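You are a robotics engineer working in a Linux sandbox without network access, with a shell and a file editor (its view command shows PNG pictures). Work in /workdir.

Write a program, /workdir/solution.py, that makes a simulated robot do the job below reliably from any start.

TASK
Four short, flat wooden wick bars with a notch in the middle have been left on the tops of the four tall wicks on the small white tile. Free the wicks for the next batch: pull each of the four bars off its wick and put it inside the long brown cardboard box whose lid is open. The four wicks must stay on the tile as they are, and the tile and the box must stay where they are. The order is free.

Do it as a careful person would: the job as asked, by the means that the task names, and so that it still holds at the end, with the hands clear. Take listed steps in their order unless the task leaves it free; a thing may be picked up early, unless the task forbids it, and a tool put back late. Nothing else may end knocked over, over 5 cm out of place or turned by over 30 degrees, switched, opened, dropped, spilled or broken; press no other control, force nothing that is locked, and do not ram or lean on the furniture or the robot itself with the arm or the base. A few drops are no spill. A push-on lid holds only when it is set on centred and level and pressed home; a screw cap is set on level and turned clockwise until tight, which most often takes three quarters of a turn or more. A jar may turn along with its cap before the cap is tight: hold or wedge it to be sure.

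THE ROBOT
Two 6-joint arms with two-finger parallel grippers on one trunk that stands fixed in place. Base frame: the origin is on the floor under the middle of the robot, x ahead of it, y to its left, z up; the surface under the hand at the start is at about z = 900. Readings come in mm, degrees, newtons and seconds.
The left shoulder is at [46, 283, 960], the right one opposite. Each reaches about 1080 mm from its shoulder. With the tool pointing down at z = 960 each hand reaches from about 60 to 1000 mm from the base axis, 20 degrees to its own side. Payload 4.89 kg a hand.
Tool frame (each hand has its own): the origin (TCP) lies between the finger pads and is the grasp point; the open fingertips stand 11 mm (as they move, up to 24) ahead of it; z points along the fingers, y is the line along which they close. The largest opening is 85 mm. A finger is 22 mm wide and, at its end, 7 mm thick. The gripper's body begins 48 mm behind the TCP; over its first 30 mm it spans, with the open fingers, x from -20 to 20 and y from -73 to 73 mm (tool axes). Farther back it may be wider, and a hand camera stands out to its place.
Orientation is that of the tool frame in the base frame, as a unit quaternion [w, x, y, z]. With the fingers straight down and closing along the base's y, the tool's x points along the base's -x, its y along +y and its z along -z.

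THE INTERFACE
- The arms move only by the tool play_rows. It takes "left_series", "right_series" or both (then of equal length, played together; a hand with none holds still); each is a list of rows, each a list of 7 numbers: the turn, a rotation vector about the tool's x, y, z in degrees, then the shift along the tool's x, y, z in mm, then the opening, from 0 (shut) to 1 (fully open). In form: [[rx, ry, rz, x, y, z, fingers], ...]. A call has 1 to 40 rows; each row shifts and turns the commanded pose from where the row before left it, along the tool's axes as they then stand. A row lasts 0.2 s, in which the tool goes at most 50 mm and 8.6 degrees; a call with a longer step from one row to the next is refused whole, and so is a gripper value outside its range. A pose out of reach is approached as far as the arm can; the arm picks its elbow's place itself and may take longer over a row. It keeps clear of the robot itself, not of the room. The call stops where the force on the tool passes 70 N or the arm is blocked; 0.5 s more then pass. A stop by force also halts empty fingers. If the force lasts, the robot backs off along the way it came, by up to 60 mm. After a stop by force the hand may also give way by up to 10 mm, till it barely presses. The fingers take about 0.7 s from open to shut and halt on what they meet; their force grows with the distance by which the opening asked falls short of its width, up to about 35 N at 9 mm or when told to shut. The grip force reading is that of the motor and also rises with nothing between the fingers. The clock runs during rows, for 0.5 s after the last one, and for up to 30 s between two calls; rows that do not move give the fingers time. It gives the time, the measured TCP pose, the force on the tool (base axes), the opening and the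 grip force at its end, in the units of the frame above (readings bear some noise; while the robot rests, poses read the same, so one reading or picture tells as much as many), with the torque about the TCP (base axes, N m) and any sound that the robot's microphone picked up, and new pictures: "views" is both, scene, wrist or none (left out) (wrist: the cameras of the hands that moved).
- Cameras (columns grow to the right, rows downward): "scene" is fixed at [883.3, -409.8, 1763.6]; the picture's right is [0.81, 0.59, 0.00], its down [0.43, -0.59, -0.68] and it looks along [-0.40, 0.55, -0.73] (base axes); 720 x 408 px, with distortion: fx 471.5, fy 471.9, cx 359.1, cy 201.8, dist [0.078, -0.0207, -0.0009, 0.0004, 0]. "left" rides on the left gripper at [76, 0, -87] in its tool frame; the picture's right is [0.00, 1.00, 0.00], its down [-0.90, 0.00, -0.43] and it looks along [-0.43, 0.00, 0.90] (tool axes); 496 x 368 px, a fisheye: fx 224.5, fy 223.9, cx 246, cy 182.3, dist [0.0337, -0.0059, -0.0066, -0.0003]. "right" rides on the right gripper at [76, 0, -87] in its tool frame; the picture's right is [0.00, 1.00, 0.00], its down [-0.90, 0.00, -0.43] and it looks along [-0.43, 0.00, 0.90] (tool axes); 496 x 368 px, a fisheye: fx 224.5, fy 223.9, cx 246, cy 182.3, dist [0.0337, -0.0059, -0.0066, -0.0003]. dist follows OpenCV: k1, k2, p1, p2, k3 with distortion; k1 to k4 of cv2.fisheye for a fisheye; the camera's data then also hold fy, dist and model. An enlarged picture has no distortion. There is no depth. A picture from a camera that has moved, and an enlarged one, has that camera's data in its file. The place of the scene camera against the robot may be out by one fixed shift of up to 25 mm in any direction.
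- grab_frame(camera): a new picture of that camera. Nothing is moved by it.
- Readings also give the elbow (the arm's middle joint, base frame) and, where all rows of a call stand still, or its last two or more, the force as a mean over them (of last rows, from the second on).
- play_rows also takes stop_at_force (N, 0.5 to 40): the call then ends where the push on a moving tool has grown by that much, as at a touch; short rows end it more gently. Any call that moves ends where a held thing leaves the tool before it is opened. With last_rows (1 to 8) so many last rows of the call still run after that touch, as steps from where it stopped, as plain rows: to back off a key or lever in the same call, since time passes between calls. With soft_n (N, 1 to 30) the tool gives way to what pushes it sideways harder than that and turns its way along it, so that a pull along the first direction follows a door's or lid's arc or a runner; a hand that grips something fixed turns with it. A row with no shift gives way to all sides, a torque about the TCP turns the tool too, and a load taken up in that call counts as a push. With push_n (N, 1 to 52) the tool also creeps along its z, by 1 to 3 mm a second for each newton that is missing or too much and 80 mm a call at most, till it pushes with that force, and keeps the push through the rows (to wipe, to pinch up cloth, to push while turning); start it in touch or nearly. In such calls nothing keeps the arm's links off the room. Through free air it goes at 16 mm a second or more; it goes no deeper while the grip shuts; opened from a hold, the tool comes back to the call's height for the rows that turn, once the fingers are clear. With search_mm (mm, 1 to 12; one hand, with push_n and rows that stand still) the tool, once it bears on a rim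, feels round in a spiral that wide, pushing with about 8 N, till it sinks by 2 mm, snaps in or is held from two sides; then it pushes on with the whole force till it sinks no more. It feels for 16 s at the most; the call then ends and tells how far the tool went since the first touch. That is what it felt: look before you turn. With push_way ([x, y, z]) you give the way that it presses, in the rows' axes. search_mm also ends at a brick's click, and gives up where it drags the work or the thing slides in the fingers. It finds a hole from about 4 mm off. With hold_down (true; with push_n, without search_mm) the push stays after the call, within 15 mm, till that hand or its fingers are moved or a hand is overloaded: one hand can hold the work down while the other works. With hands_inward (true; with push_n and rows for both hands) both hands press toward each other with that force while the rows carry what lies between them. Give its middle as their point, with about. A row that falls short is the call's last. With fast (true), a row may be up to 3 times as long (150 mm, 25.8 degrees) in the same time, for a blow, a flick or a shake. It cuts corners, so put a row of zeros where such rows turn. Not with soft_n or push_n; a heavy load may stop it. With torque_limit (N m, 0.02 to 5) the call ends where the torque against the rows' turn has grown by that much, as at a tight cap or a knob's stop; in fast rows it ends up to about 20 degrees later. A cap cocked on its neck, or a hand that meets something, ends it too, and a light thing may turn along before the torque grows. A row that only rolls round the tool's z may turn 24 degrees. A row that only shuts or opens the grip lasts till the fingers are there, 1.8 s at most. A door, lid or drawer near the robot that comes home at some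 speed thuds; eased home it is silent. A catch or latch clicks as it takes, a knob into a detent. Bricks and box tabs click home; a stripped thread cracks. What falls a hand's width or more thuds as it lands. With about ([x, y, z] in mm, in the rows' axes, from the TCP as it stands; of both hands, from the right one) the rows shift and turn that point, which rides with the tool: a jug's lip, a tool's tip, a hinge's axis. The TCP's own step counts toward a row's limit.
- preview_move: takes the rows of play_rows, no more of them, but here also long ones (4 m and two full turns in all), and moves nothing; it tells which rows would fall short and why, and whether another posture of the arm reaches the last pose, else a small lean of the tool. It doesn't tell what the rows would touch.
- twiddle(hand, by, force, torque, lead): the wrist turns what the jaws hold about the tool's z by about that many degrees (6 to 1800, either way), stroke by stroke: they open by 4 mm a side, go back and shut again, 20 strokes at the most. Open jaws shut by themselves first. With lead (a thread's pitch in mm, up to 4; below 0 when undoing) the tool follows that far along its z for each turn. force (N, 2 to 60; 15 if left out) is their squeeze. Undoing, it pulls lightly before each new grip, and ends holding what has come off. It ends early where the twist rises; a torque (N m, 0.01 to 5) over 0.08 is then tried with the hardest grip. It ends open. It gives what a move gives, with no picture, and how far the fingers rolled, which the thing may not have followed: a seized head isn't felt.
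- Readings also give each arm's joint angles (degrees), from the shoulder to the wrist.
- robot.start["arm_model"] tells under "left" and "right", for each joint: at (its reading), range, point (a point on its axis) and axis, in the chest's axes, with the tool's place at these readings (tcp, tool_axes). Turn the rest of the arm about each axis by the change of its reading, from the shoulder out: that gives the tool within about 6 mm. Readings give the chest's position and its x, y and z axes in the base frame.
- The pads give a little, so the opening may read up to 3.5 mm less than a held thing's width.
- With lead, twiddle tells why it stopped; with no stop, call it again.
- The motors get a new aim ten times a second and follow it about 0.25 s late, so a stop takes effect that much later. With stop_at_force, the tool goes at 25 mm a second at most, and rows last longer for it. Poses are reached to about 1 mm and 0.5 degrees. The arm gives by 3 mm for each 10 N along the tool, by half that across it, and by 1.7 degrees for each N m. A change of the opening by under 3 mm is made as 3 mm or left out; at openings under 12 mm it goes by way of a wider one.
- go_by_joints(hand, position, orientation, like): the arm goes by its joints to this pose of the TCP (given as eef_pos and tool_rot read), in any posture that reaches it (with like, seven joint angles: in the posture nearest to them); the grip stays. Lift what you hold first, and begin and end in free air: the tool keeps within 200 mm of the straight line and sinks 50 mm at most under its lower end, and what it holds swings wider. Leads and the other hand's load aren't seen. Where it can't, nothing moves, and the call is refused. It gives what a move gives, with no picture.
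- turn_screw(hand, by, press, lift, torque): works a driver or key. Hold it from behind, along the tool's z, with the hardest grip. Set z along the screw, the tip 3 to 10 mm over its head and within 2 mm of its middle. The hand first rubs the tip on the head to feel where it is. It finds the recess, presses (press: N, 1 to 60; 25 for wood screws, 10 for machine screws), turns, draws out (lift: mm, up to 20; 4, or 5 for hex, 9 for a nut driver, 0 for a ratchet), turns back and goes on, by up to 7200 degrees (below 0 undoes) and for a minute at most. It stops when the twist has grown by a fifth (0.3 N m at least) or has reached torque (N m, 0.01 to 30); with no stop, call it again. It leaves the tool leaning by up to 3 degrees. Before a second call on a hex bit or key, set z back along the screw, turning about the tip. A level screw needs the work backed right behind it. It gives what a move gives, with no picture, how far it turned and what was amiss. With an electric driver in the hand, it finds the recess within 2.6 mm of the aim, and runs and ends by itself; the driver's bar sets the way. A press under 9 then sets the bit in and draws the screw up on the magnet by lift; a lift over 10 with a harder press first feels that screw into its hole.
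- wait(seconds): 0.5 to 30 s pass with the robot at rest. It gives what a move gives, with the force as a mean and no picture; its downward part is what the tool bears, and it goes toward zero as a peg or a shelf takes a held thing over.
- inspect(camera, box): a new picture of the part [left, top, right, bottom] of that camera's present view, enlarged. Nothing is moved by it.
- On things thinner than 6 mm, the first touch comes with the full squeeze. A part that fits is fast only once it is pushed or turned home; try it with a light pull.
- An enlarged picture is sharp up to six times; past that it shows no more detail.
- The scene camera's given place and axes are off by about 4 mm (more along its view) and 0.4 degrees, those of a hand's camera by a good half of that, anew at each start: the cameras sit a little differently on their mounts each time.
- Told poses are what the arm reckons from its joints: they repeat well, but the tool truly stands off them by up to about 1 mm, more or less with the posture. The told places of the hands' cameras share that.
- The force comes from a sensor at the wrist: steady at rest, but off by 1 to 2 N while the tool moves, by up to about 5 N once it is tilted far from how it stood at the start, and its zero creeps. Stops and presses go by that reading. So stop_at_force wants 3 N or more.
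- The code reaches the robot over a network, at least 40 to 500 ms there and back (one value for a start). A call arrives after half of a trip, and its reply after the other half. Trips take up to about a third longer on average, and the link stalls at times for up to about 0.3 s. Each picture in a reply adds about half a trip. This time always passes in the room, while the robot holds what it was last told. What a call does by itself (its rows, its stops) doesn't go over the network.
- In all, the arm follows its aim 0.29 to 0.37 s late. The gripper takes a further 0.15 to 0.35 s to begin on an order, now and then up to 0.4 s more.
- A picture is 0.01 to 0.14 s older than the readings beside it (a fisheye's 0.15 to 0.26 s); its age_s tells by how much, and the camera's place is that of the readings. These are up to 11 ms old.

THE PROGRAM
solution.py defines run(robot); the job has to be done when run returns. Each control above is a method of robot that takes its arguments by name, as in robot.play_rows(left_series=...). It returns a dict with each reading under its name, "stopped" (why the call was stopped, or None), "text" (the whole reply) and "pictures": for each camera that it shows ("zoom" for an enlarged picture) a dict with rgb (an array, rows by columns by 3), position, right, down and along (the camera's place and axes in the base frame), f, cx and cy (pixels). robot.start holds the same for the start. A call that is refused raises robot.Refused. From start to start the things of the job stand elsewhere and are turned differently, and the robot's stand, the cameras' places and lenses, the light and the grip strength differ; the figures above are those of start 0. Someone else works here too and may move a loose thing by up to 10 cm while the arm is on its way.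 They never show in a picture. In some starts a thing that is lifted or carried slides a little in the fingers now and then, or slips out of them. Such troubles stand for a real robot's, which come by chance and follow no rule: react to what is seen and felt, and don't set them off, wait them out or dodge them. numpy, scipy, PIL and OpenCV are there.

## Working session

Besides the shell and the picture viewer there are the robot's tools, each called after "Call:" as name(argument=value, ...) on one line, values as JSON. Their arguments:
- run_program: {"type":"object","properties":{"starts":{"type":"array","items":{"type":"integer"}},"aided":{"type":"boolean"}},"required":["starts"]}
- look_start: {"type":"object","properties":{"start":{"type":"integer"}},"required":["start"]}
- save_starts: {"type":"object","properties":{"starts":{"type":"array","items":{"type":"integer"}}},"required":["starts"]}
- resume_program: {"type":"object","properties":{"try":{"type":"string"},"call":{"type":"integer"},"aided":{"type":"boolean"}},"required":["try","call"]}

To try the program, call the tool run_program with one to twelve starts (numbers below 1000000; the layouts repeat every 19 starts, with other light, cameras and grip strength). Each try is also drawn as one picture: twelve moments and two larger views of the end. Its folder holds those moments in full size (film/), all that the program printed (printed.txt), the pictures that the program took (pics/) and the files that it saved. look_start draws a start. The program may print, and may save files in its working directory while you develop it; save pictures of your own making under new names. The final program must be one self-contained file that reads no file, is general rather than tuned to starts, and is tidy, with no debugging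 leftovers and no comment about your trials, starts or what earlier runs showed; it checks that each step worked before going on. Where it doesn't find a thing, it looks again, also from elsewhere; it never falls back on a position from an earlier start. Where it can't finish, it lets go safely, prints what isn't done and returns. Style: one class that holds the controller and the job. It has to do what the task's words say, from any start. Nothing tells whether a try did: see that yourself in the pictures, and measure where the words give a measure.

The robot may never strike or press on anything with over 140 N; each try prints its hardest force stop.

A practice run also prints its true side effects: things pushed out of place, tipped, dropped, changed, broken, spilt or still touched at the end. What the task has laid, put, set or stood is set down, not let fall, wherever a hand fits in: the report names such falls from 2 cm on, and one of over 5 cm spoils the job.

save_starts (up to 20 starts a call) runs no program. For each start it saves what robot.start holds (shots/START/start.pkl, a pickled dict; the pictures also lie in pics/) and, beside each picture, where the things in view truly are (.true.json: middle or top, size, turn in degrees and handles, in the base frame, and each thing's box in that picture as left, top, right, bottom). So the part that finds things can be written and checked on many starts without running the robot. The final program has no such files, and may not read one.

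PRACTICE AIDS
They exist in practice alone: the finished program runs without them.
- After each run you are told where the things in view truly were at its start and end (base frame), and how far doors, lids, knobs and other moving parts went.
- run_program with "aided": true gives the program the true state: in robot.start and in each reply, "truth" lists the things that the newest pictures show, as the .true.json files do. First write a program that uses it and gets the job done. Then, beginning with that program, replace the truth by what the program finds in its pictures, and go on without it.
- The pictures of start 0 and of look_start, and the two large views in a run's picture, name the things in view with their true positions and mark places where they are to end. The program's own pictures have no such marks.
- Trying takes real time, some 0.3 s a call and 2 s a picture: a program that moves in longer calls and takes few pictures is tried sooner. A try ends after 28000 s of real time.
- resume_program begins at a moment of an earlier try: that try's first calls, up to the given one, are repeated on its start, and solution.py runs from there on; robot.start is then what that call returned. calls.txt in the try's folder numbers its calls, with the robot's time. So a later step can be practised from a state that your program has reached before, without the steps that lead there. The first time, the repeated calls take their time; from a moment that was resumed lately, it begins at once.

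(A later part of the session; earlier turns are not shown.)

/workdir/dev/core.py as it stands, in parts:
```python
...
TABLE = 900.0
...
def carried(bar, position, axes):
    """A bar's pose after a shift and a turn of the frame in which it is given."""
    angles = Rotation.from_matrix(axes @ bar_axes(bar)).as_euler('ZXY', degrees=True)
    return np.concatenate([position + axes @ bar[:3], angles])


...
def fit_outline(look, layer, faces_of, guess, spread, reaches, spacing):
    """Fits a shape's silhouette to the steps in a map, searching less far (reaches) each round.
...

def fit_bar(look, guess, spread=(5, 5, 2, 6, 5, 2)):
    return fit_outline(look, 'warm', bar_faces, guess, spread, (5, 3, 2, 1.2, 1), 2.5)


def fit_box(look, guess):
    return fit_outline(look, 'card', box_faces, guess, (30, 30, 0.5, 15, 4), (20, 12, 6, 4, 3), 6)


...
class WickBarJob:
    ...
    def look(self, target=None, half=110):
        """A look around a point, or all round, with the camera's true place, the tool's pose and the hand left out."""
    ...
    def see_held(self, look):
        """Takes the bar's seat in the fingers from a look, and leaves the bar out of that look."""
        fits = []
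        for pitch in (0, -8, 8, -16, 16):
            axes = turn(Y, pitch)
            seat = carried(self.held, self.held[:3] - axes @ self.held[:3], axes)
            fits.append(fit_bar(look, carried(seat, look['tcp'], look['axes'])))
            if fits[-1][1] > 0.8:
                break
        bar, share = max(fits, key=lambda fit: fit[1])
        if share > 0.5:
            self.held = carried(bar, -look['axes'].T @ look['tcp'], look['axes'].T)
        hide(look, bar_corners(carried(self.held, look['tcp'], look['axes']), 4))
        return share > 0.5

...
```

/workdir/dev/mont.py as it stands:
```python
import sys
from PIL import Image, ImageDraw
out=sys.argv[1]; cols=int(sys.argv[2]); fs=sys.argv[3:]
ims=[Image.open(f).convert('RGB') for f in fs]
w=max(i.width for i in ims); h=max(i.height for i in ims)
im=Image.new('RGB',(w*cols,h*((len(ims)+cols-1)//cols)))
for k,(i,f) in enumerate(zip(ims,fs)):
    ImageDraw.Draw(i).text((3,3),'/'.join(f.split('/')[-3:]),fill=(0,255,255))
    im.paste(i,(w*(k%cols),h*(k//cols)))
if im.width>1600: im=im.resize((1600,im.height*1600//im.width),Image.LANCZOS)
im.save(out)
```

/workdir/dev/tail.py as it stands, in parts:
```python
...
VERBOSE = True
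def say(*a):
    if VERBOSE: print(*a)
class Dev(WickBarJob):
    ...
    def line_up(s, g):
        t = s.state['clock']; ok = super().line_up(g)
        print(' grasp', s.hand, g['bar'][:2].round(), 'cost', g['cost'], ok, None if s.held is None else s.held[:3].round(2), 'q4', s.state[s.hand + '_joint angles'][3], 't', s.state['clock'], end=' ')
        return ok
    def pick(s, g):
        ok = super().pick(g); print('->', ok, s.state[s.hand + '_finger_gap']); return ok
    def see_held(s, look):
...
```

View /workdir/runs/012_start0/film.png

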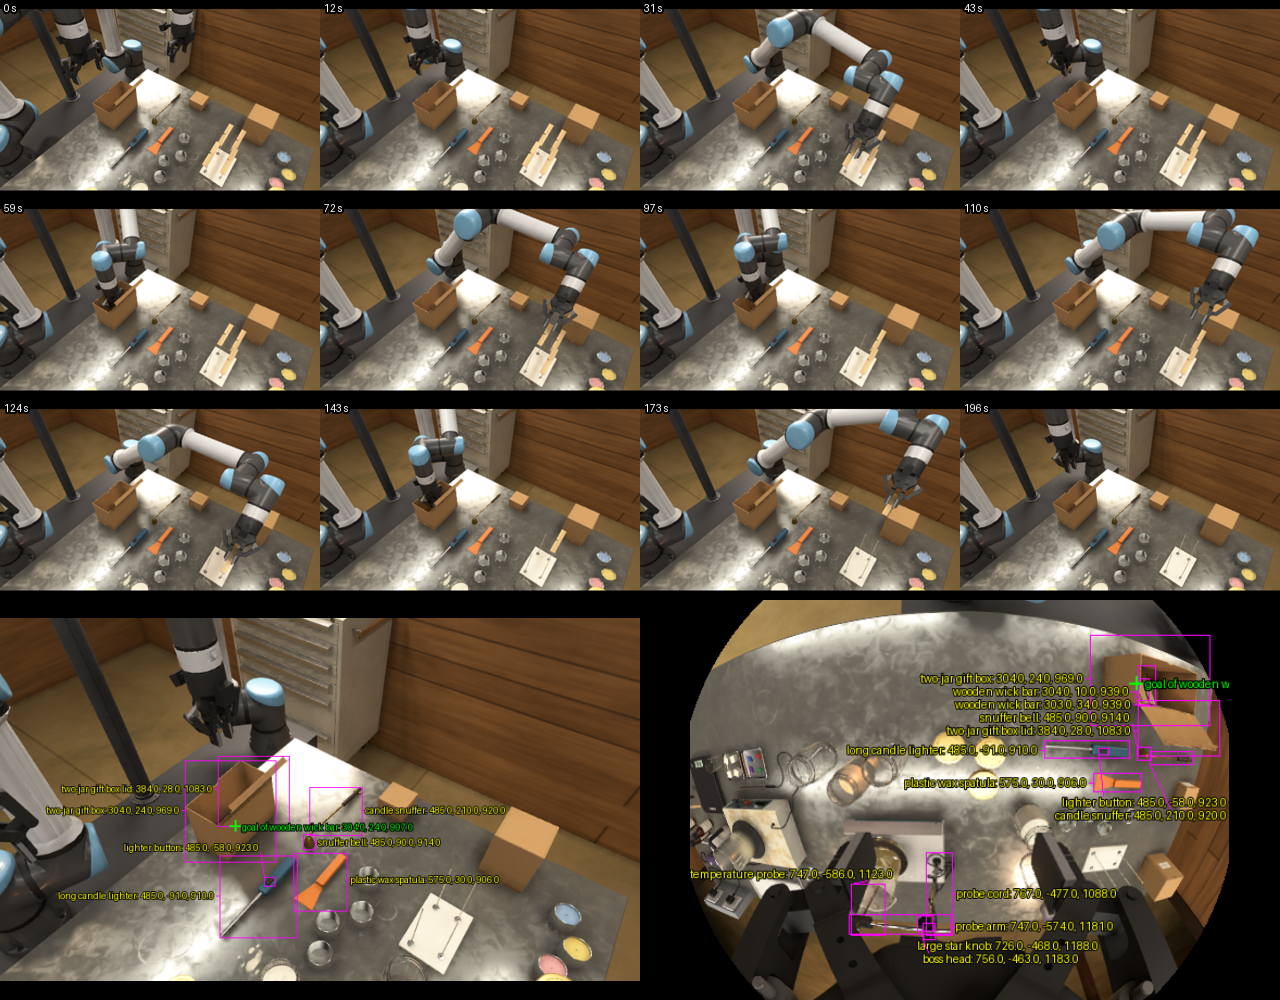

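```bash
cd /workdir; ls runs/012_start0/pics/*zoom.png | wc -l; python3 dev/mont.py /tmp/m.png 6 runs/012_start0/pics/*zoom.png
```

```text
21
```

View /tmp/m.png

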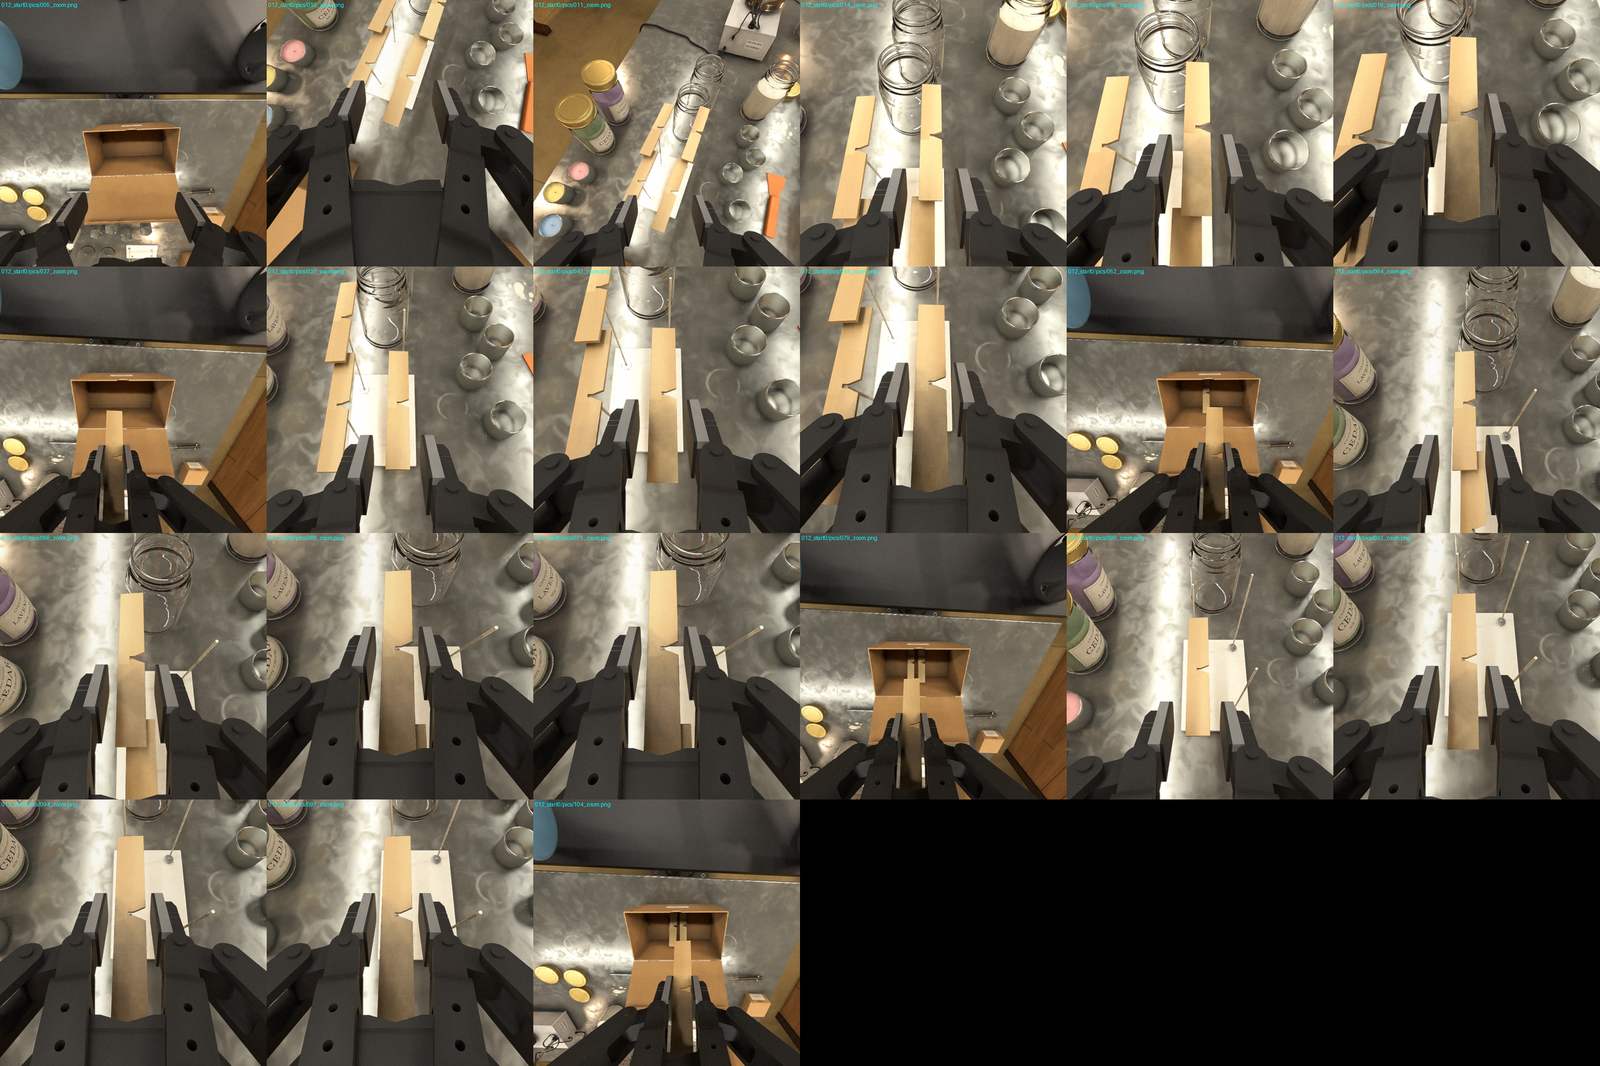

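```bash
cd /workdir; python3 - <<'E'
s=open('dev/core.py').read()
s=s.replace("""def fit_bar(look, guess, spread=(5, 5, 2, 6, 5, 2)):
    return fit_outline(look, 'warm', bar_faces""","""def fit_bar(look, guess, spread=(5, 5, 2, 6, 5, 2), layer='warm'):
    return fit_outline(look, layer, bar_faces""")
s=s.replace("carried(seat, look['tcp'], look['axes'])))","carried(seat, look['tcp'], look['axes']), layer='light'))")
s=s.replace("    return fit_outline(look, 'card', box_faces, guess,","    guess = np.array([*guess[:2], TABLE, *guess[3:]])\n    return fit_outline(look, 'card', box_faces, guess,")
open('dev/core.py','w').write(s)
s=open('dev/tail.py').read()
s=s.replace("    if VERBOSE: print(*a)","    with open('verbose.txt', 'a') as f: print(*a, file=f)")
s=s.replace("print(' grasp', s.hand,","say(' grasp', s.hand,").replace(", end=' ')",")")
s=s.replace("print('->', ok, s.state[s.hand + '_finger_gap']); return ok","(say if ok else print)('pick', g['bar'][:2].round(), g['cost'], ok, s.state[s.hand + '_finger_gap']); return ok")
open('dev/tail.py','w').write(s)
E
cat dev/core.py dev/tail.py > solution.py
```

```text
(no output)
```

Call:
run_program(starts=[22,25,30,36,21,33])

```text
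start 22: the program ran to its end; ended at 208 s after 89 calls; force stops 0; side effects: none; picture: runs/013_start22/film.png
truly, at the start (base frame, mm): wooden wick bar middle [910.0, -39.0, 1058.0], turned -90.0 degrees; two-jar gift box middle [458.0, -225.0, 969.0], turned -69.0 degrees; wooden wick bar middle [971.0, -26.0, 1058.0], turned -90.0 degrees; wooden wick bar middle [915.0, 67.0, 1058.0], turned -90.0 degrees; wooden wick bar middle [965.0, 69.0, 1058.0], turned -90.0 degrees; two-jar gift box lid middle [533.0, -196.0, 1083.0], turned to 125.0 degrees (shut 0.0, open 125.0); candle snuffer middle [585.0, 160.0, 920.0], turned -90.0 degrees; snuffer bell middle [585.0, 40.0, 914.0], turned to 0.2 degrees (shut 0.0, open 85.0); small gift box lid middle [697.0, 275.0, 949.0], turned to -0.0 degrees (shut 0.0, open 125.0); lighter button middle [585.0, -108.0, 923.0], slid to -0.0 (shut 0.0, open 4.0); long candle lighter middle [585.0, -141.0, 910.0], turned -90.0 degrees; small gift box middle [700.0, 275.0, 924.0], turned -90.0 degrees; plastic wax spatula middle [675.0, -20.0, 906.0], turned -90.0 degrees; gold jar lid middle [606.0, -388.0, 908.0], turned -90.0 degrees
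truly, at the end (base frame, mm): wooden wick bar middle [465.0, -240.0, 935.0], turned -159.0 degrees; two-jar gift box middle [459.0, -224.0, 969.0], turned -69.0 degrees; wooden wick bar middle [463.0, -234.0, 939.0], turned -159.0 degrees; wooden wick bar middle [454.0, -212.0, 935.0], turned -160.0 degrees; wooden wick bar middle [453.0, -210.0, 939.0], turned -159.0 degrees; two-jar gift box lid middle [534.0, -195.0, 1083.0], turned to 125.0 degrees (shut 0.0, open 125.0); lighter button middle [585.0, -108.0, 923.0], slid to -0.0 (shut 0.0, open 4.0); long candle lighter middle [585.0, -141.0, 910.0], turned -90.0 degrees; gold jar lid middle [606.0, -388.0, 908.0], turned -90.0 degrees; snuffer bell middle [585.0, 40.0, 914.0], turned to 0.2 degrees (shut 0.0, open 85.0); plain jar candle middle [770.0, -280.0, 964.0], turned -90.0 degrees; gold jar lid middle [685.0, -400.0, 908.0], turned -90.0 degrees; gold jar lid middle [595.0, -480.0, 908.0], turned -90.0 degrees; plastic wax spatula middle [675.0, -20.0, 906.0], turned -90.0 degrees; candle tin middle [752.0, -112.0, 918.0], turned -90.0 degrees; large star knob middle [826.0, -518.0, 1188.0], turned to 0.0 degrees (shut 0.0, open 180.0)
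truly, parts that move: two-jar gift box lid turns from 0 (shut) to 125 (open) degrees: 125 at the start, 125 to 125 on the way, 125 at the end; snuffer bell turns from 0 (shut) to 85 (open) degrees: 0.2 at the start, 0.2 to 0.2 on the way, 0.2 at the end; small gift box lid turns from 0 (shut) to 125 (open) degrees: -0 at the start, -0 to -0 on the way, -0 at the end; lighter button slides from 0 (shut) to 4 (open) mm: -0 at the start, -0 to -0 on the way, -0 at the end; large star knob turns from 0 (shut) to 180 (open) degrees: 0 at the start, 0 to 0 on the way, 0 at the end; tall gift box lid turns from 0 (shut) to 125 (open) degrees: -0 at the start, -0 to -0 on the way, -0 at the end
4 of 4 bars are in the box.

start 25: the program ran to its end; ended at 214 s after 89 calls; force stops 0; side effects: none; picture: runs/013_start25/film.png
truly, at the start (base frame, mm): wooden wick bar middle [910.0, 11.0, 1058.0], turned -90.0 degrees; two-jar gift box middle [421.0, 34.0, 969.0], turned 138.0 degrees; wooden wick bar middle [971.0, 24.0, 1058.0], turned -90.0 degrees; wooden wick bar middle [915.0, 117.0, 1058.0], turned -90.0 degrees; wooden wick bar middle [965.0, 119.0, 1058.0], turned -90.0 degrees; two-jar gift box lid middle [367.0, -26.0, 1083.0], turned to 125.0 degrees (shut 0.0, open 125.0); lighter button middle [585.0, -58.0, 923.0], slid to -0.0 (shut 0.0, open 4.0)
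truly, at the end (base frame, mm): wooden wick bar middle [406.0, 45.0, 935.0], turned 48.0 degrees; two-jar gift box middle [419.0, 34.0, 969.0], turned 138.0 degrees; wooden wick bar middle [409.0, 43.0, 939.0], turned 48.0 degrees; wooden wick bar middle [427.0, 26.0, 935.0], turned 48.0 degrees; wooden wick bar middle [428.0, 26.0, 939.0], turned 48.0 degrees; two-jar gift box lid middle [365.0, -26.0, 1083.0], turned to 125.0 degrees (shut 0.0, open 125.0); lighter button middle [585.0, -58.0, 923.0], slid to -0.0 (shut 0.0, open 4.0); snuffer bell middle [585.0, 90.0, 914.0], turned to 0.2 degrees (shut 0.0, open 85.0); long candle lighter middle [585.0, -91.0, 910.0], turned -90.0 degrees; plastic wax spatula middle [675.0, 30.0, 906.0], turned -90.0 degrees; candle snuffer middle [585.0, 210.0, 920.0], turned -90.0 degrees; large star knob middle [826.0, -468.0, 1188.0], turned to 0.0 degrees (shut 0.0, open 180.0); candle tin middle [752.0, -62.0, 918.0], turned -90.0 degrees; candle tin middle [762.0, 80.0, 918.0], turned -90.0 degrees
truly, parts that move: two-jar gift box lid turns from 0 (shut) to 125 (open) degrees: 125 at the start, 125 to 125 on the way, 125 at the end; lighter button slides from 0 (shut) to 4 (open) mm: -0 at the start, -0 to -0 on the way, -0 at the end; large star knob turns from 0 (shut) to 180 (open) degrees: 0 at the start, 0 to 0 on the way, 0 at the end; snuffer bell turns from 0 (shut) to 85 (open) degrees: 0.2 at the start, 0.2 to 0.2 on the way, 0.2 at the end; tall gift box lid turns from 0 (shut) to 125 (open) degrees: -0 at the start, -0 to -0 on the way, -0 at the end; small gift box lid turns from 0 (shut) to 125 (open) degrees: -0 at the start, -0 to -0 on the way, -0 at the end
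4 of 4 bars are in the box.

start 30: the program ran to its end; ended at 78 s after 34 calls; force stops 0; side effects: none; picture: runs/013_start30/film.png
truly, at the start (base frame, mm): wooden wick bar middle [910.0, 161.0, 1058.0], turned -90.0 degrees; two-jar gift box middle [487.0, 120.0, 969.0], turned 87.0 degrees; wooden wick bar middle [971.0, 174.0, 1058.0], turned -90.0 degrees; wooden wick bar middle [915.0, 267.0, 1058.0], turned -90.0 degrees; wooden wick bar middle [965.0, 269.0, 1058.0], turned -90.0 degrees; two-jar gift box lid middle [407.0, 124.0, 1083.0], turned to 125.0 degrees (shut 0.0, open 125.0); candle snuffer middle [585.0, 360.0, 920.0], turned -90.0 degrees; snuffer bell middle [585.0, 240.0, 914.0], turned to 0.2 degrees (shut 0.0, open 85.0); small gift box lid middle [697.0, 475.0, 949.0], turned to -0.0 degrees (shut 0.0, open 125.0); lighter button middle [585.0, 92.0, 923.0], slid to -0.0 (shut 0.0, open 4.0)
truly, at the end (base frame, mm): wooden wick bar middle [488.0, 131.0, 935.0], turned -3.0 degrees; two-jar gift box middle [487.0, 120.0, 969.0], turned 87.0 degrees; wooden wick bar middle [971.0, 174.0, 1058.0], turned -90.0 degrees; wooden wick bar middle [915.0, 267.0, 1058.0], turned -90.0 degrees; wooden wick bar middle [965.0, 269.0, 1058.0], turned -90.0 degrees; tabbed wick middle [915.0, 267.0, 982.0], turned -90.0 degrees; tabbed wick middle [965.0, 269.0, 982.0], turned -90.0 degrees; tall gift box lid middle [996.0, 465.0, 1039.0], turned to -0.0 degrees (shut 0.0, open 125.0); tabbed wick middle [910.0, 161.0, 982.0], turned -90.0 degrees; tabbed wick middle [970.0, 175.0, 982.0], turned -90.0 degrees; tall gift box middle [1000.0, 465.0, 969.0], turned -90.0 degrees; wick tile middle [940.0, 220.0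, 903.0], turned -90.0 degrees; candle tin middle [762.0, 230.0, 918.0], turned -90.0 degrees; candle tin middle [797.0, 148.0, 918.0], turned -90.0 degrees; small gift box lid middle [697.0, 475.0, 949.0], turned to -0.0 degrees (shut 0.0, open 125.0); gold jar lid middle [1150.0, 170.0, 1023.0], turned -90.0 degrees
truly, parts that move: two-jar gift box lid turns from 0 (shut) to 125 (open) degrees: 125 at the start, 125 to 125 on the way, 125 at the end; snuffer bell turns from 0 (shut) to 85 (open) degrees: 0.2 at the start, 0.2 to 0.2 on the way, 0.2 at the end; small gift box lid turns from 0 (shut) to 125 (open) degrees: -0 at the start, -0 to -0 on the way, -0 at the end; lighter button slides from 0 (shut) to 4 (open) mm: -0 at the start, -0 to -0 on the way, -0 at the end; large star knob turns from 0 (shut) to 180 (open) degrees: 0 at the start, 0 to 0 on the way, 0 at the end; probe arm slides from 25 (shut) to 0 (open) mm: 25 at the start, 25 to 25 on the way, 25 at the end; tall gift box lid turns from 0 (shut) to 125 (open) degrees: -0 at the start, -0 to -0 on the way, -0 at the end
Stopped: the left arm did not get through: None
1 of 4 bars are in the box.

start 36: the program ran to its end; ended at 215 s after 85 calls; force stops 0; side effects: none; picture: runs/013_start36/film.png
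truly, at the start (base frame, mm): wooden wick bar middle [910.0, 61.0, 1058.0], turned -90.0 degrees; two-jar gift box middle [408.0, -91.0, 969.0], turned 118.0 degrees; wooden wick bar middle [971.0, 74.0, 1058.0], turned -90.0 degrees; wooden wick bar middle [915.0, 167.0, 1058.0], turned -90.0 degrees; wooden wick bar middle [965.0, 169.0, 1058.0], turned -90.0 degrees; two-jar gift box lid middle [337.0, -129.0, 1083.0], turned to 125.0 degrees (shut 0.0, open 125.0); snuffer bell middle [585.0, 140.0, 914.0], turned to 0.2 degrees (shut 0.0, open 85.0); candle snuffer middle [585.0, 260.0, 920.0], turned -90.0 degrees; gold jar lid middle [606.0, -288.0, 908.0], turned -90.0 degrees; lighter button middle [585.0, -8.0, 923.0], slid to -0.0 (shut 0.0, open 4.0); long candle lighter middle [585.0, -41.0, 910.0], turned -90.0 degrees; gold jar lid middle [595.0, -380.0, 908.0], turned -90.0 degrees; small gift box lid middle [697.0, 375.0, 949.0], turned to -0.0 degrees (shut 0.0, open 125.0); gold jar lid middle [685.0, -300.0, 908.0], turned -90.0 degrees; plastic wax spatula middle [675.0, 80.0, 906.0], turned -90.0 degrees
truly, at the end (base frame, mm): wooden wick bar middle [399.0, -76.0, 935.0], turned 27.0 degrees; two-jar gift box middle [407.0, -91.0, 969.0], turned 118.0 degrees; wooden wick bar middle [401.0, -80.0, 939.0], turned 28.0 degrees; wooden wick bar middle [411.0, -99.0, 935.0], turned 28.0 degrees; wooden wick bar middle [413.0, -102.0, 939.0], turned 24.0 degrees; two-jar gift box lid middle [336.0, -129.0, 1083.0], turned to 125.0 degrees (shut 0.0, open 125.0); lighter button middle [585.0, -8.0, 923.0], slid to -0.0 (shut 0.0, open 4.0); long candle lighter middle [585.0, -41.0, 910.0], turned -90.0 degrees; gold jar lid middle [606.0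, -288.0, 908.0], turned -90.0 degrees; snuffer bell middle [585.0, 140.0, 914.0], turned to 0.2 degrees (shut 0.0, open 85.0); large star knob middle [826.0, -418.0, 1188.0], turned to 0.0 degrees (shut 0.0, open 180.0); glass jar middle [608.0, -510.0, 964.0], turned -90.0 degrees; plastic wax spatula middle [675.0, 80.0, 906.0], turned -90.0 degrees; gold jar lid middle [595.0, -380.0, 908.0], turned -90.0 degrees; plain jar candle middle [770.0, -180.0, 964.0], turned -90.0 degrees; gold jar lid middle [685.0, -300.0, 908.0], turned -90.0 degrees
truly, parts that move: two-jar gift box lid turns from 0 (shut) to 125 (open) degrees: 125 at the start, 125 to 125 on the way, 125 at the end; snuffer bell turns from 0 (shut) to 85 (open) degrees: 0.2 at the start, 0.2 to 0.2 on the way, 0.2 at the end; lighter button slides from 0 (shut) to 4 (open) mm: -0 at the start, -0 to -0 on the way, -0 at the end; small gift box lid turns from 0 (shut) to 125 (open) degrees: -0 at the start, -0 to -0 on the way, -0 at the end; large star knob turns from 0 (shut) to 180 (open) degrees: 0 at the start, 0 to 0 on the way, 0 at the end; boss head slides from 40 (shut) to 60 (open) mm: 40 at the start, 40 to 40 on the way, 40 at the end; tall gift box lid turns from 0 (shut) to 125 (open) degrees: -0 at the start, -0 to -0 on the way, -0 at the end
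4 of 4 bars are in the box.

start 21: the program ran to its end; ended at 220 s after 88 calls; force stops 0; side effects: none; picture: runs/013_start21/film.png
truly, at the start (base frame, mm): wooden wick bar middle [860.0, -39.0, 1058.0], turned -90.0 degrees; two-jar gift box middle [371.0, -59.0, 969.0], turned 153.0 degrees; wooden wick bar middle [921.0, -26.0, 1058.0], turned -90.0 degrees; wooden wick bar middle [865.0, 67.0, 1058.0], turned -90.0 degrees; wooden wick bar middle [915.0, 69.0, 1058.0], turned -90.0 degrees; two-jar gift box lid middle [335.0, -131.0, 1083.0], turned to 125.0 degrees (shut 0.0, open 125.0); lighter button middle [535.0, -108.0, 923.0], slid to -0.0 (shut 0.0, open 4.0); small gift box lid middle [647.0, 275.0, 949.0], turned to -0.0 degrees (shut 0.0, open 125.0); candle snuffer middle [535.0, 160.0, 920.0], turned -90.0 degrees; long candle lighter middle [535.0, -141.0, 910.0], turned -90.0 degrees; small gift box middle [650.0, 275.0, 924.0], turned -90.0 degrees; snuffer bell middle [535.0, 40.0, 914.0], turned to 0.2 degrees (shut 0.0, open 85.0); plastic wax spatula middle [625.0, -20.0, 906.0], turned -90.0 degrees; candle tin middle [702.0, -112.0, 918.0], turned -90.0 degrees; plain jar candle middle [720.0, -280.0, 964.0], turned -90.0 degrees; gold jar lid middle [556.0, -388.0, 908.0], turned -90.0 degrees
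truly, at the end (base frame, mm): wooden wick bar middle [357.0, -52.0, 935.0], turned 63.0 degrees; two-jar gift box middle [371.0, -59.0, 969.0], turned 153.0 degrees; wooden wick bar middle [362.0, -55.0, 939.0], turned 62.0 degrees; wooden wick bar middle [380.0, -64.0, 935.0], turned 63.0 degrees; wooden wick bar middle [382.0, -65.0, 939.0], turned 63.0 degrees; two-jar gift box lid middle [334.0, -131.0, 1083.0], turned to 125.0 degrees (shut 0.0, open 125.0); lighter button middle [535.0, -108.0, 923.0], slid to -0.0 (shut 0.0, open 4.0); long candle lighter middle [535.0, -141.0, 910.0], turned -90.0 degrees; snuffer bell middle [535.0, 40.0, 914.0], turned to 0.2 degrees (shut 0.0, open 85.0); large star knob middle [776.0, -518.0, 1188.0], turned to 0.0 degrees (shut 0.0, open 180.0); plastic wax spatula middle [625.0, -20.0, 906.0], turned -90.0 degrees; boss head middle [806.0, -513.0, 1183.0], slid to 40.0 (shut 40.0, open 60.0); candle snuffer middle [535.0, 160.0, 920.0], turned -90.0 degrees; candle tin middle [702.0, -112.0, 918.0], turned -90.0 degrees; small star knob middle [833.0, -513.0, 1184.0], turned to 0.0 degrees (shut 0.0, open 180.0); probe arm middle [797.0, -624.0, 1181.0], slid to 25.0 (shut 25.0, open 0.0)
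truly, parts that move: two-jar gift box lid turns from 0 (shut) to 125 (open) degrees: 125 at the start, 125 to 125 on the way, 125 at the end; lighter button slides from 0 (shut) to 4 (open) mm: -0 at the start, -0 to -0 on the way, -0 at the end; small gift box lid turns from 0 (shut) to 125 (open) degrees: -0 at the start, -0 to -0 on the way, -0 at the end; snuffer bell turns from 0 (shut) to 85 (open) degrees: 0.2 at the start, 0.2 to 0.2 on the way, 0.2 at the end; large star knob turns from 0 (shut) to 180 (open) degrees: 0 at the start, 0 to 0 on the way, 0 at the end; boss head slides from 40 (shut) to 60 (open) mm: 40 at the start, 40 to 40 on the way, 40 at the end; small star knob turns from 0 (shut) to 180 (open) degrees: 0 at the start, 0 to 0 on the way, 0 at the end; probe arm slides from 25 (shut) to 0 (open) mm: 25 at the start, 25 to 25 on the way, 25 at the end
4 of 4 bars are in the box.

start 33: the program ran to its end; ended at 195 s after 99 calls; force stops 0; side effects: none; picture: runs/013_start33/film.png
truly, at the start (base frame, mm): wooden wick bar middle [810.0, 161.0, 1058.0], turned -90.0 degrees; two-jar gift box middle [321.0, -97.0, 969.0], turned -93.0 degrees; wooden wick bar middle [871.0, 174.0, 1058.0], turned -90.0 degrees; wooden wick bar middle [815.0, 267.0, 1058.0], turned -90.0 degrees; wooden wick bar middle [865.0, 269.0, 1058.0], turned -90.0 degrees; two-jar gift box lid middle [401.0, -102.0, 1083.0], turned to 125.0 degrees (shut 0.0, open 125.0); lighter button middle [485.0, 92.0, 923.0], slid to -0.0 (shut 0.0, open 4.0); gold jar lid middle [506.0, -188.0, 908.0], turned -90.0 degrees; long candle lighter middle [485.0, 59.0, 910.0], turned -90.0 degrees; snuffer bell middle [485.0, 240.0, 914.0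], turned to 0.2 degrees (shut 0.0, open 85.0); plain jar candle middle [670.0, -80.0, 964.0], turned -90.0 degrees; gold jar lid middle [585.0, -200.0, 908.0], turned -90.0 degrees; gold jar lid middle [495.0, -280.0, 908.0], turned -90.0 degrees; plastic wax spatula middle [575.0, 180.0, 906.0], turned -90.0 degrees; candle snuffer middle [485.0, 360.0, 920.0], turned -90.0 degrees; large star knob middle [726.0, -318.0, 1188.0], turned to 0.0 degrees (shut 0.0, open 180.0)
truly, at the end (base frame, mm): wooden wick bar middle [321.0, -113.0, 936.0], turned 174.0 degrees; two-jar gift box middle [322.0, -100.0, 969.0], turned -93.0 degrees; wooden wick bar middle [321.0, -111.0, 939.0], turned 177.0 degrees; wooden wick bar middle [323.0, -85.0, 935.0], turned 177.0 degrees; wooden wick bar middle [323.0, -87.0, 939.0], turned 176.0 degrees; two-jar gift box lid middle [402.0, -105.0, 1083.0], turned to 125.0 degrees (shut 0.0, open 125.0); large star knob middle [726.0, -318.0, 1188.0], turned to 0.0 degrees (shut 0.0, open 180.0); probe arm middle [747.0, -424.0, 1181.0], slid to 25.0 (shut 25.0, open 0.0); gold jar lid middle [506.0, -188.0, 908.0], turned -90.0 degrees; temperature probe middle [747.0, -436.0, 1123.0], turned -90.0 degrees; boss head middle [756.0, -313.0, 1183.0], slid to 40.0 (shut 40.0, open 60.0); lighter button middle [485.0, 92.0, 923.0], slid to -0.0 (shut 0.0, open 4.0); long candle lighter middle [485.0, 59.0, 910.0], turned -90.0 degrees; gold jar lid middle [495.0, -280.0, 908.0], turned -90.0 degrees; small star knob middle [783.0, -313.0, 1184.0], turned to 0.0 degrees (shut 0.0, open 180.0); glass jar middle [508.0, -410.0, 964.0], turned -90.0 degrees
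truly, parts that move: two-jar gift box lid turns from 0 (shut) to 125 (open) degrees: 125 at the start, 125 to 125 on the way, 125 at the end; lighter button slides from 0 (shut) to 4 (open) mm: -0 at the start, -0 to -0 on the way, -0 at the end; snuffer bell turns from 0 (shut) to 85 (open) degrees: 0.2 at the start, 0.2 to 0.2 on the way, 0.2 at the end; large star knob turns from 0 (shut) to 180 (open) degrees: 0 at the start, 0 to 0 on the way, 0 at the end; probe arm slides from 25 (shut) to 0 (open) mm: 25 at the start, 25 to 25 on the way, 25 at the end; boss head slides from 40 (shut) to 60 (open) mm: 40 at the start, 40 to 40 on the way, 40 at the end; small star knob turns from 0 (shut) to 180 (open) degrees: 0 at the start, 0 to 0 on the way, 0 at the end; tall gift box lid turns from 0 (shut) to 125 (open) degrees: -0 at the start, -0 to -0 on the way, -0 at the end
4 of 4 bars are in the box.
```

```bash
cd /workdir; cat runs/013_start30/verbose.txt; tail -12 runs/013_start30/calls.txt | tr '\n' ';'; echo; cat runs/013_start22/verbose.txt; grep -h "held\|grasp" runs/013_start{25,33}/verbose.txt
```

```text
  seebox True [485.6 117.2 899.9  86.9 124. ]
box [485.6 117.2 899.9  86.9 124. ] 11.4
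bars 4 left [-1.1  1.2 -0.6] 19.5 [[916, 266, 1058, 4], [909, 161, 1059, 4], [971, 173, 1057, 5], [965, 267, 1058, 5]]
 grasp left [909. 161.] cost 0.0 True [-0.5 -0.3 13.8] q4 28.5 t 31.9
pick [909. 161.] 0.0 True 18.1
  held True [  0.1  -0.1  13.6  90.1 -51.2 178.4]
  seebox True [485.6 119.3 899.1  86.8 121.7]
  release at [491.1 130.5 964.2] 60.6
23 48.1 s play_rows;24 48.2 s inspect;25 49.8 s play_rows;26 51.5 s play_rows;27 57.7 s play_rows;28 60.6 s play_rows;29 62.4 s play_rows;30 66.1 s play_rows;31 74.8 s play_rows;32 76.3 s play_rows;33 77.3 s play_rows;34 78.3 s play_rows;
  seebox True [ 457.4 -222.5  901.1  291.1  126.7]
box [ 457.4 -222.5  901.1  291.1  126.7] 11.0
bars 4 left [-0.2 -0.6  2.4] 20.4 [[971, -27, 1057, 4], [965, 69, 1057, 2], [910, -38, 1060, 4], [915, 68, 1058, 2]]
 grasp left [910. -38.] cost 3.0 True [-0.1 -0.2 14.3] q4 16.7 t 31.9
pick [910. -38.] 3.0 True 18.0
  held True [ -0.9   0.1  14.   90.5 -57.1 179.5]
  seebox True [ 457.9 -223.5  899.1  291.3  123.7]
  release at [ 460.5 -235.5  968.6] 58.1
 grasp left [915.  68.] cost 0.0 True [-0.4  0.  13.7] q4 22.1 t 81.2
pick [915.  68.] 0.0 True 18.0
  held True [ -0.1   0.1  12.6  89.5 -50.8 178.8]
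  seebox True [ 458.2 -223.7  899.5  291.4  124.6]
  release at [ 450.2 -214.4  964.4] 107.6
 grasp left [971. -27.] cost 23.0 True [-0.1  0.3  8.4] q4 16.6 t 129.2
pick [971. -27.] 23.0 True 18.0
  held False [  -0.1    0.3    8.4  125.   -52.7 -149.1]
  seebox True [ 457.7 -223.5  899.1  291.2  123.3]
  release at [ 458.4 -236.1  973.9] 155.5
 grasp left [965.  69.] cost 11.0 True [-0.6  0.3 10.5] q4 15.8 t 176.6
pick [965.  69.] 11.0 True 18.0
  held True [  -0.6   -2.9   10.1   98.1  -58.4 -164.7]
  seebox True [ 458.5 -223.4  899.3  291.4  124.3]
  release at [ 452.1 -210.1  979.7] 202.3
 grasp left [911.  11.] cost 1.5 True [-0.   0.3 14.3] q4 19.2 t 34.3
  held True [ -0.5  -0.4  14.1  90.2 -54.7 178.2]
 grasp left [916. 116.] cost 0.0 True [ 0.3 -0.2 13.6] q4 24.4 t 83.5
  held True [  0.1  -0.3  13.4  90.1 -52.2 178.4]
 grasp left [973.  22.] cost 19.0 True [-0.1  0.2  7.9] q4 20.3 t 132.4
  held False [  -0.1    0.2    7.9  118.4  -55.8 -152.8]
 grasp left [968. 119.] cost 11.0 True [ 0.1 -0.1 10.2] q4 17.0 t 182.3
  held True [  -3.7   -1.5   10.2   92.   -50.5 -167.9]
 grasp left [810. 162.] cost 0.0 True [ 0.   0.5 13.6] q4 62.6 t 34.8
  held True [  0.2  -0.   14.6  89.3 -51.5 178.2]
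 grasp left [816. 267.] cost 0.0 True [ 0.4  0.1 13.9] q4 59.7 t 76.1
  held True [  0.4  -0.1  14.4  89.7 -52.1 178.1]
 grasp left [872. 174.] cost 0.0 True [-0.5 -0.  14.3] q4 44.2 t 117.5
  held True [  -1.3    0.    14.9   89.4  -52.4 -174.4]
 grasp left [865. 269.] cost 0.0 True [ 0.8  0.5 13.6] q4 46.3 t 165.0
  held True [   1.8   -0.1   13.4   89.6  -52.5 -175.4]
```

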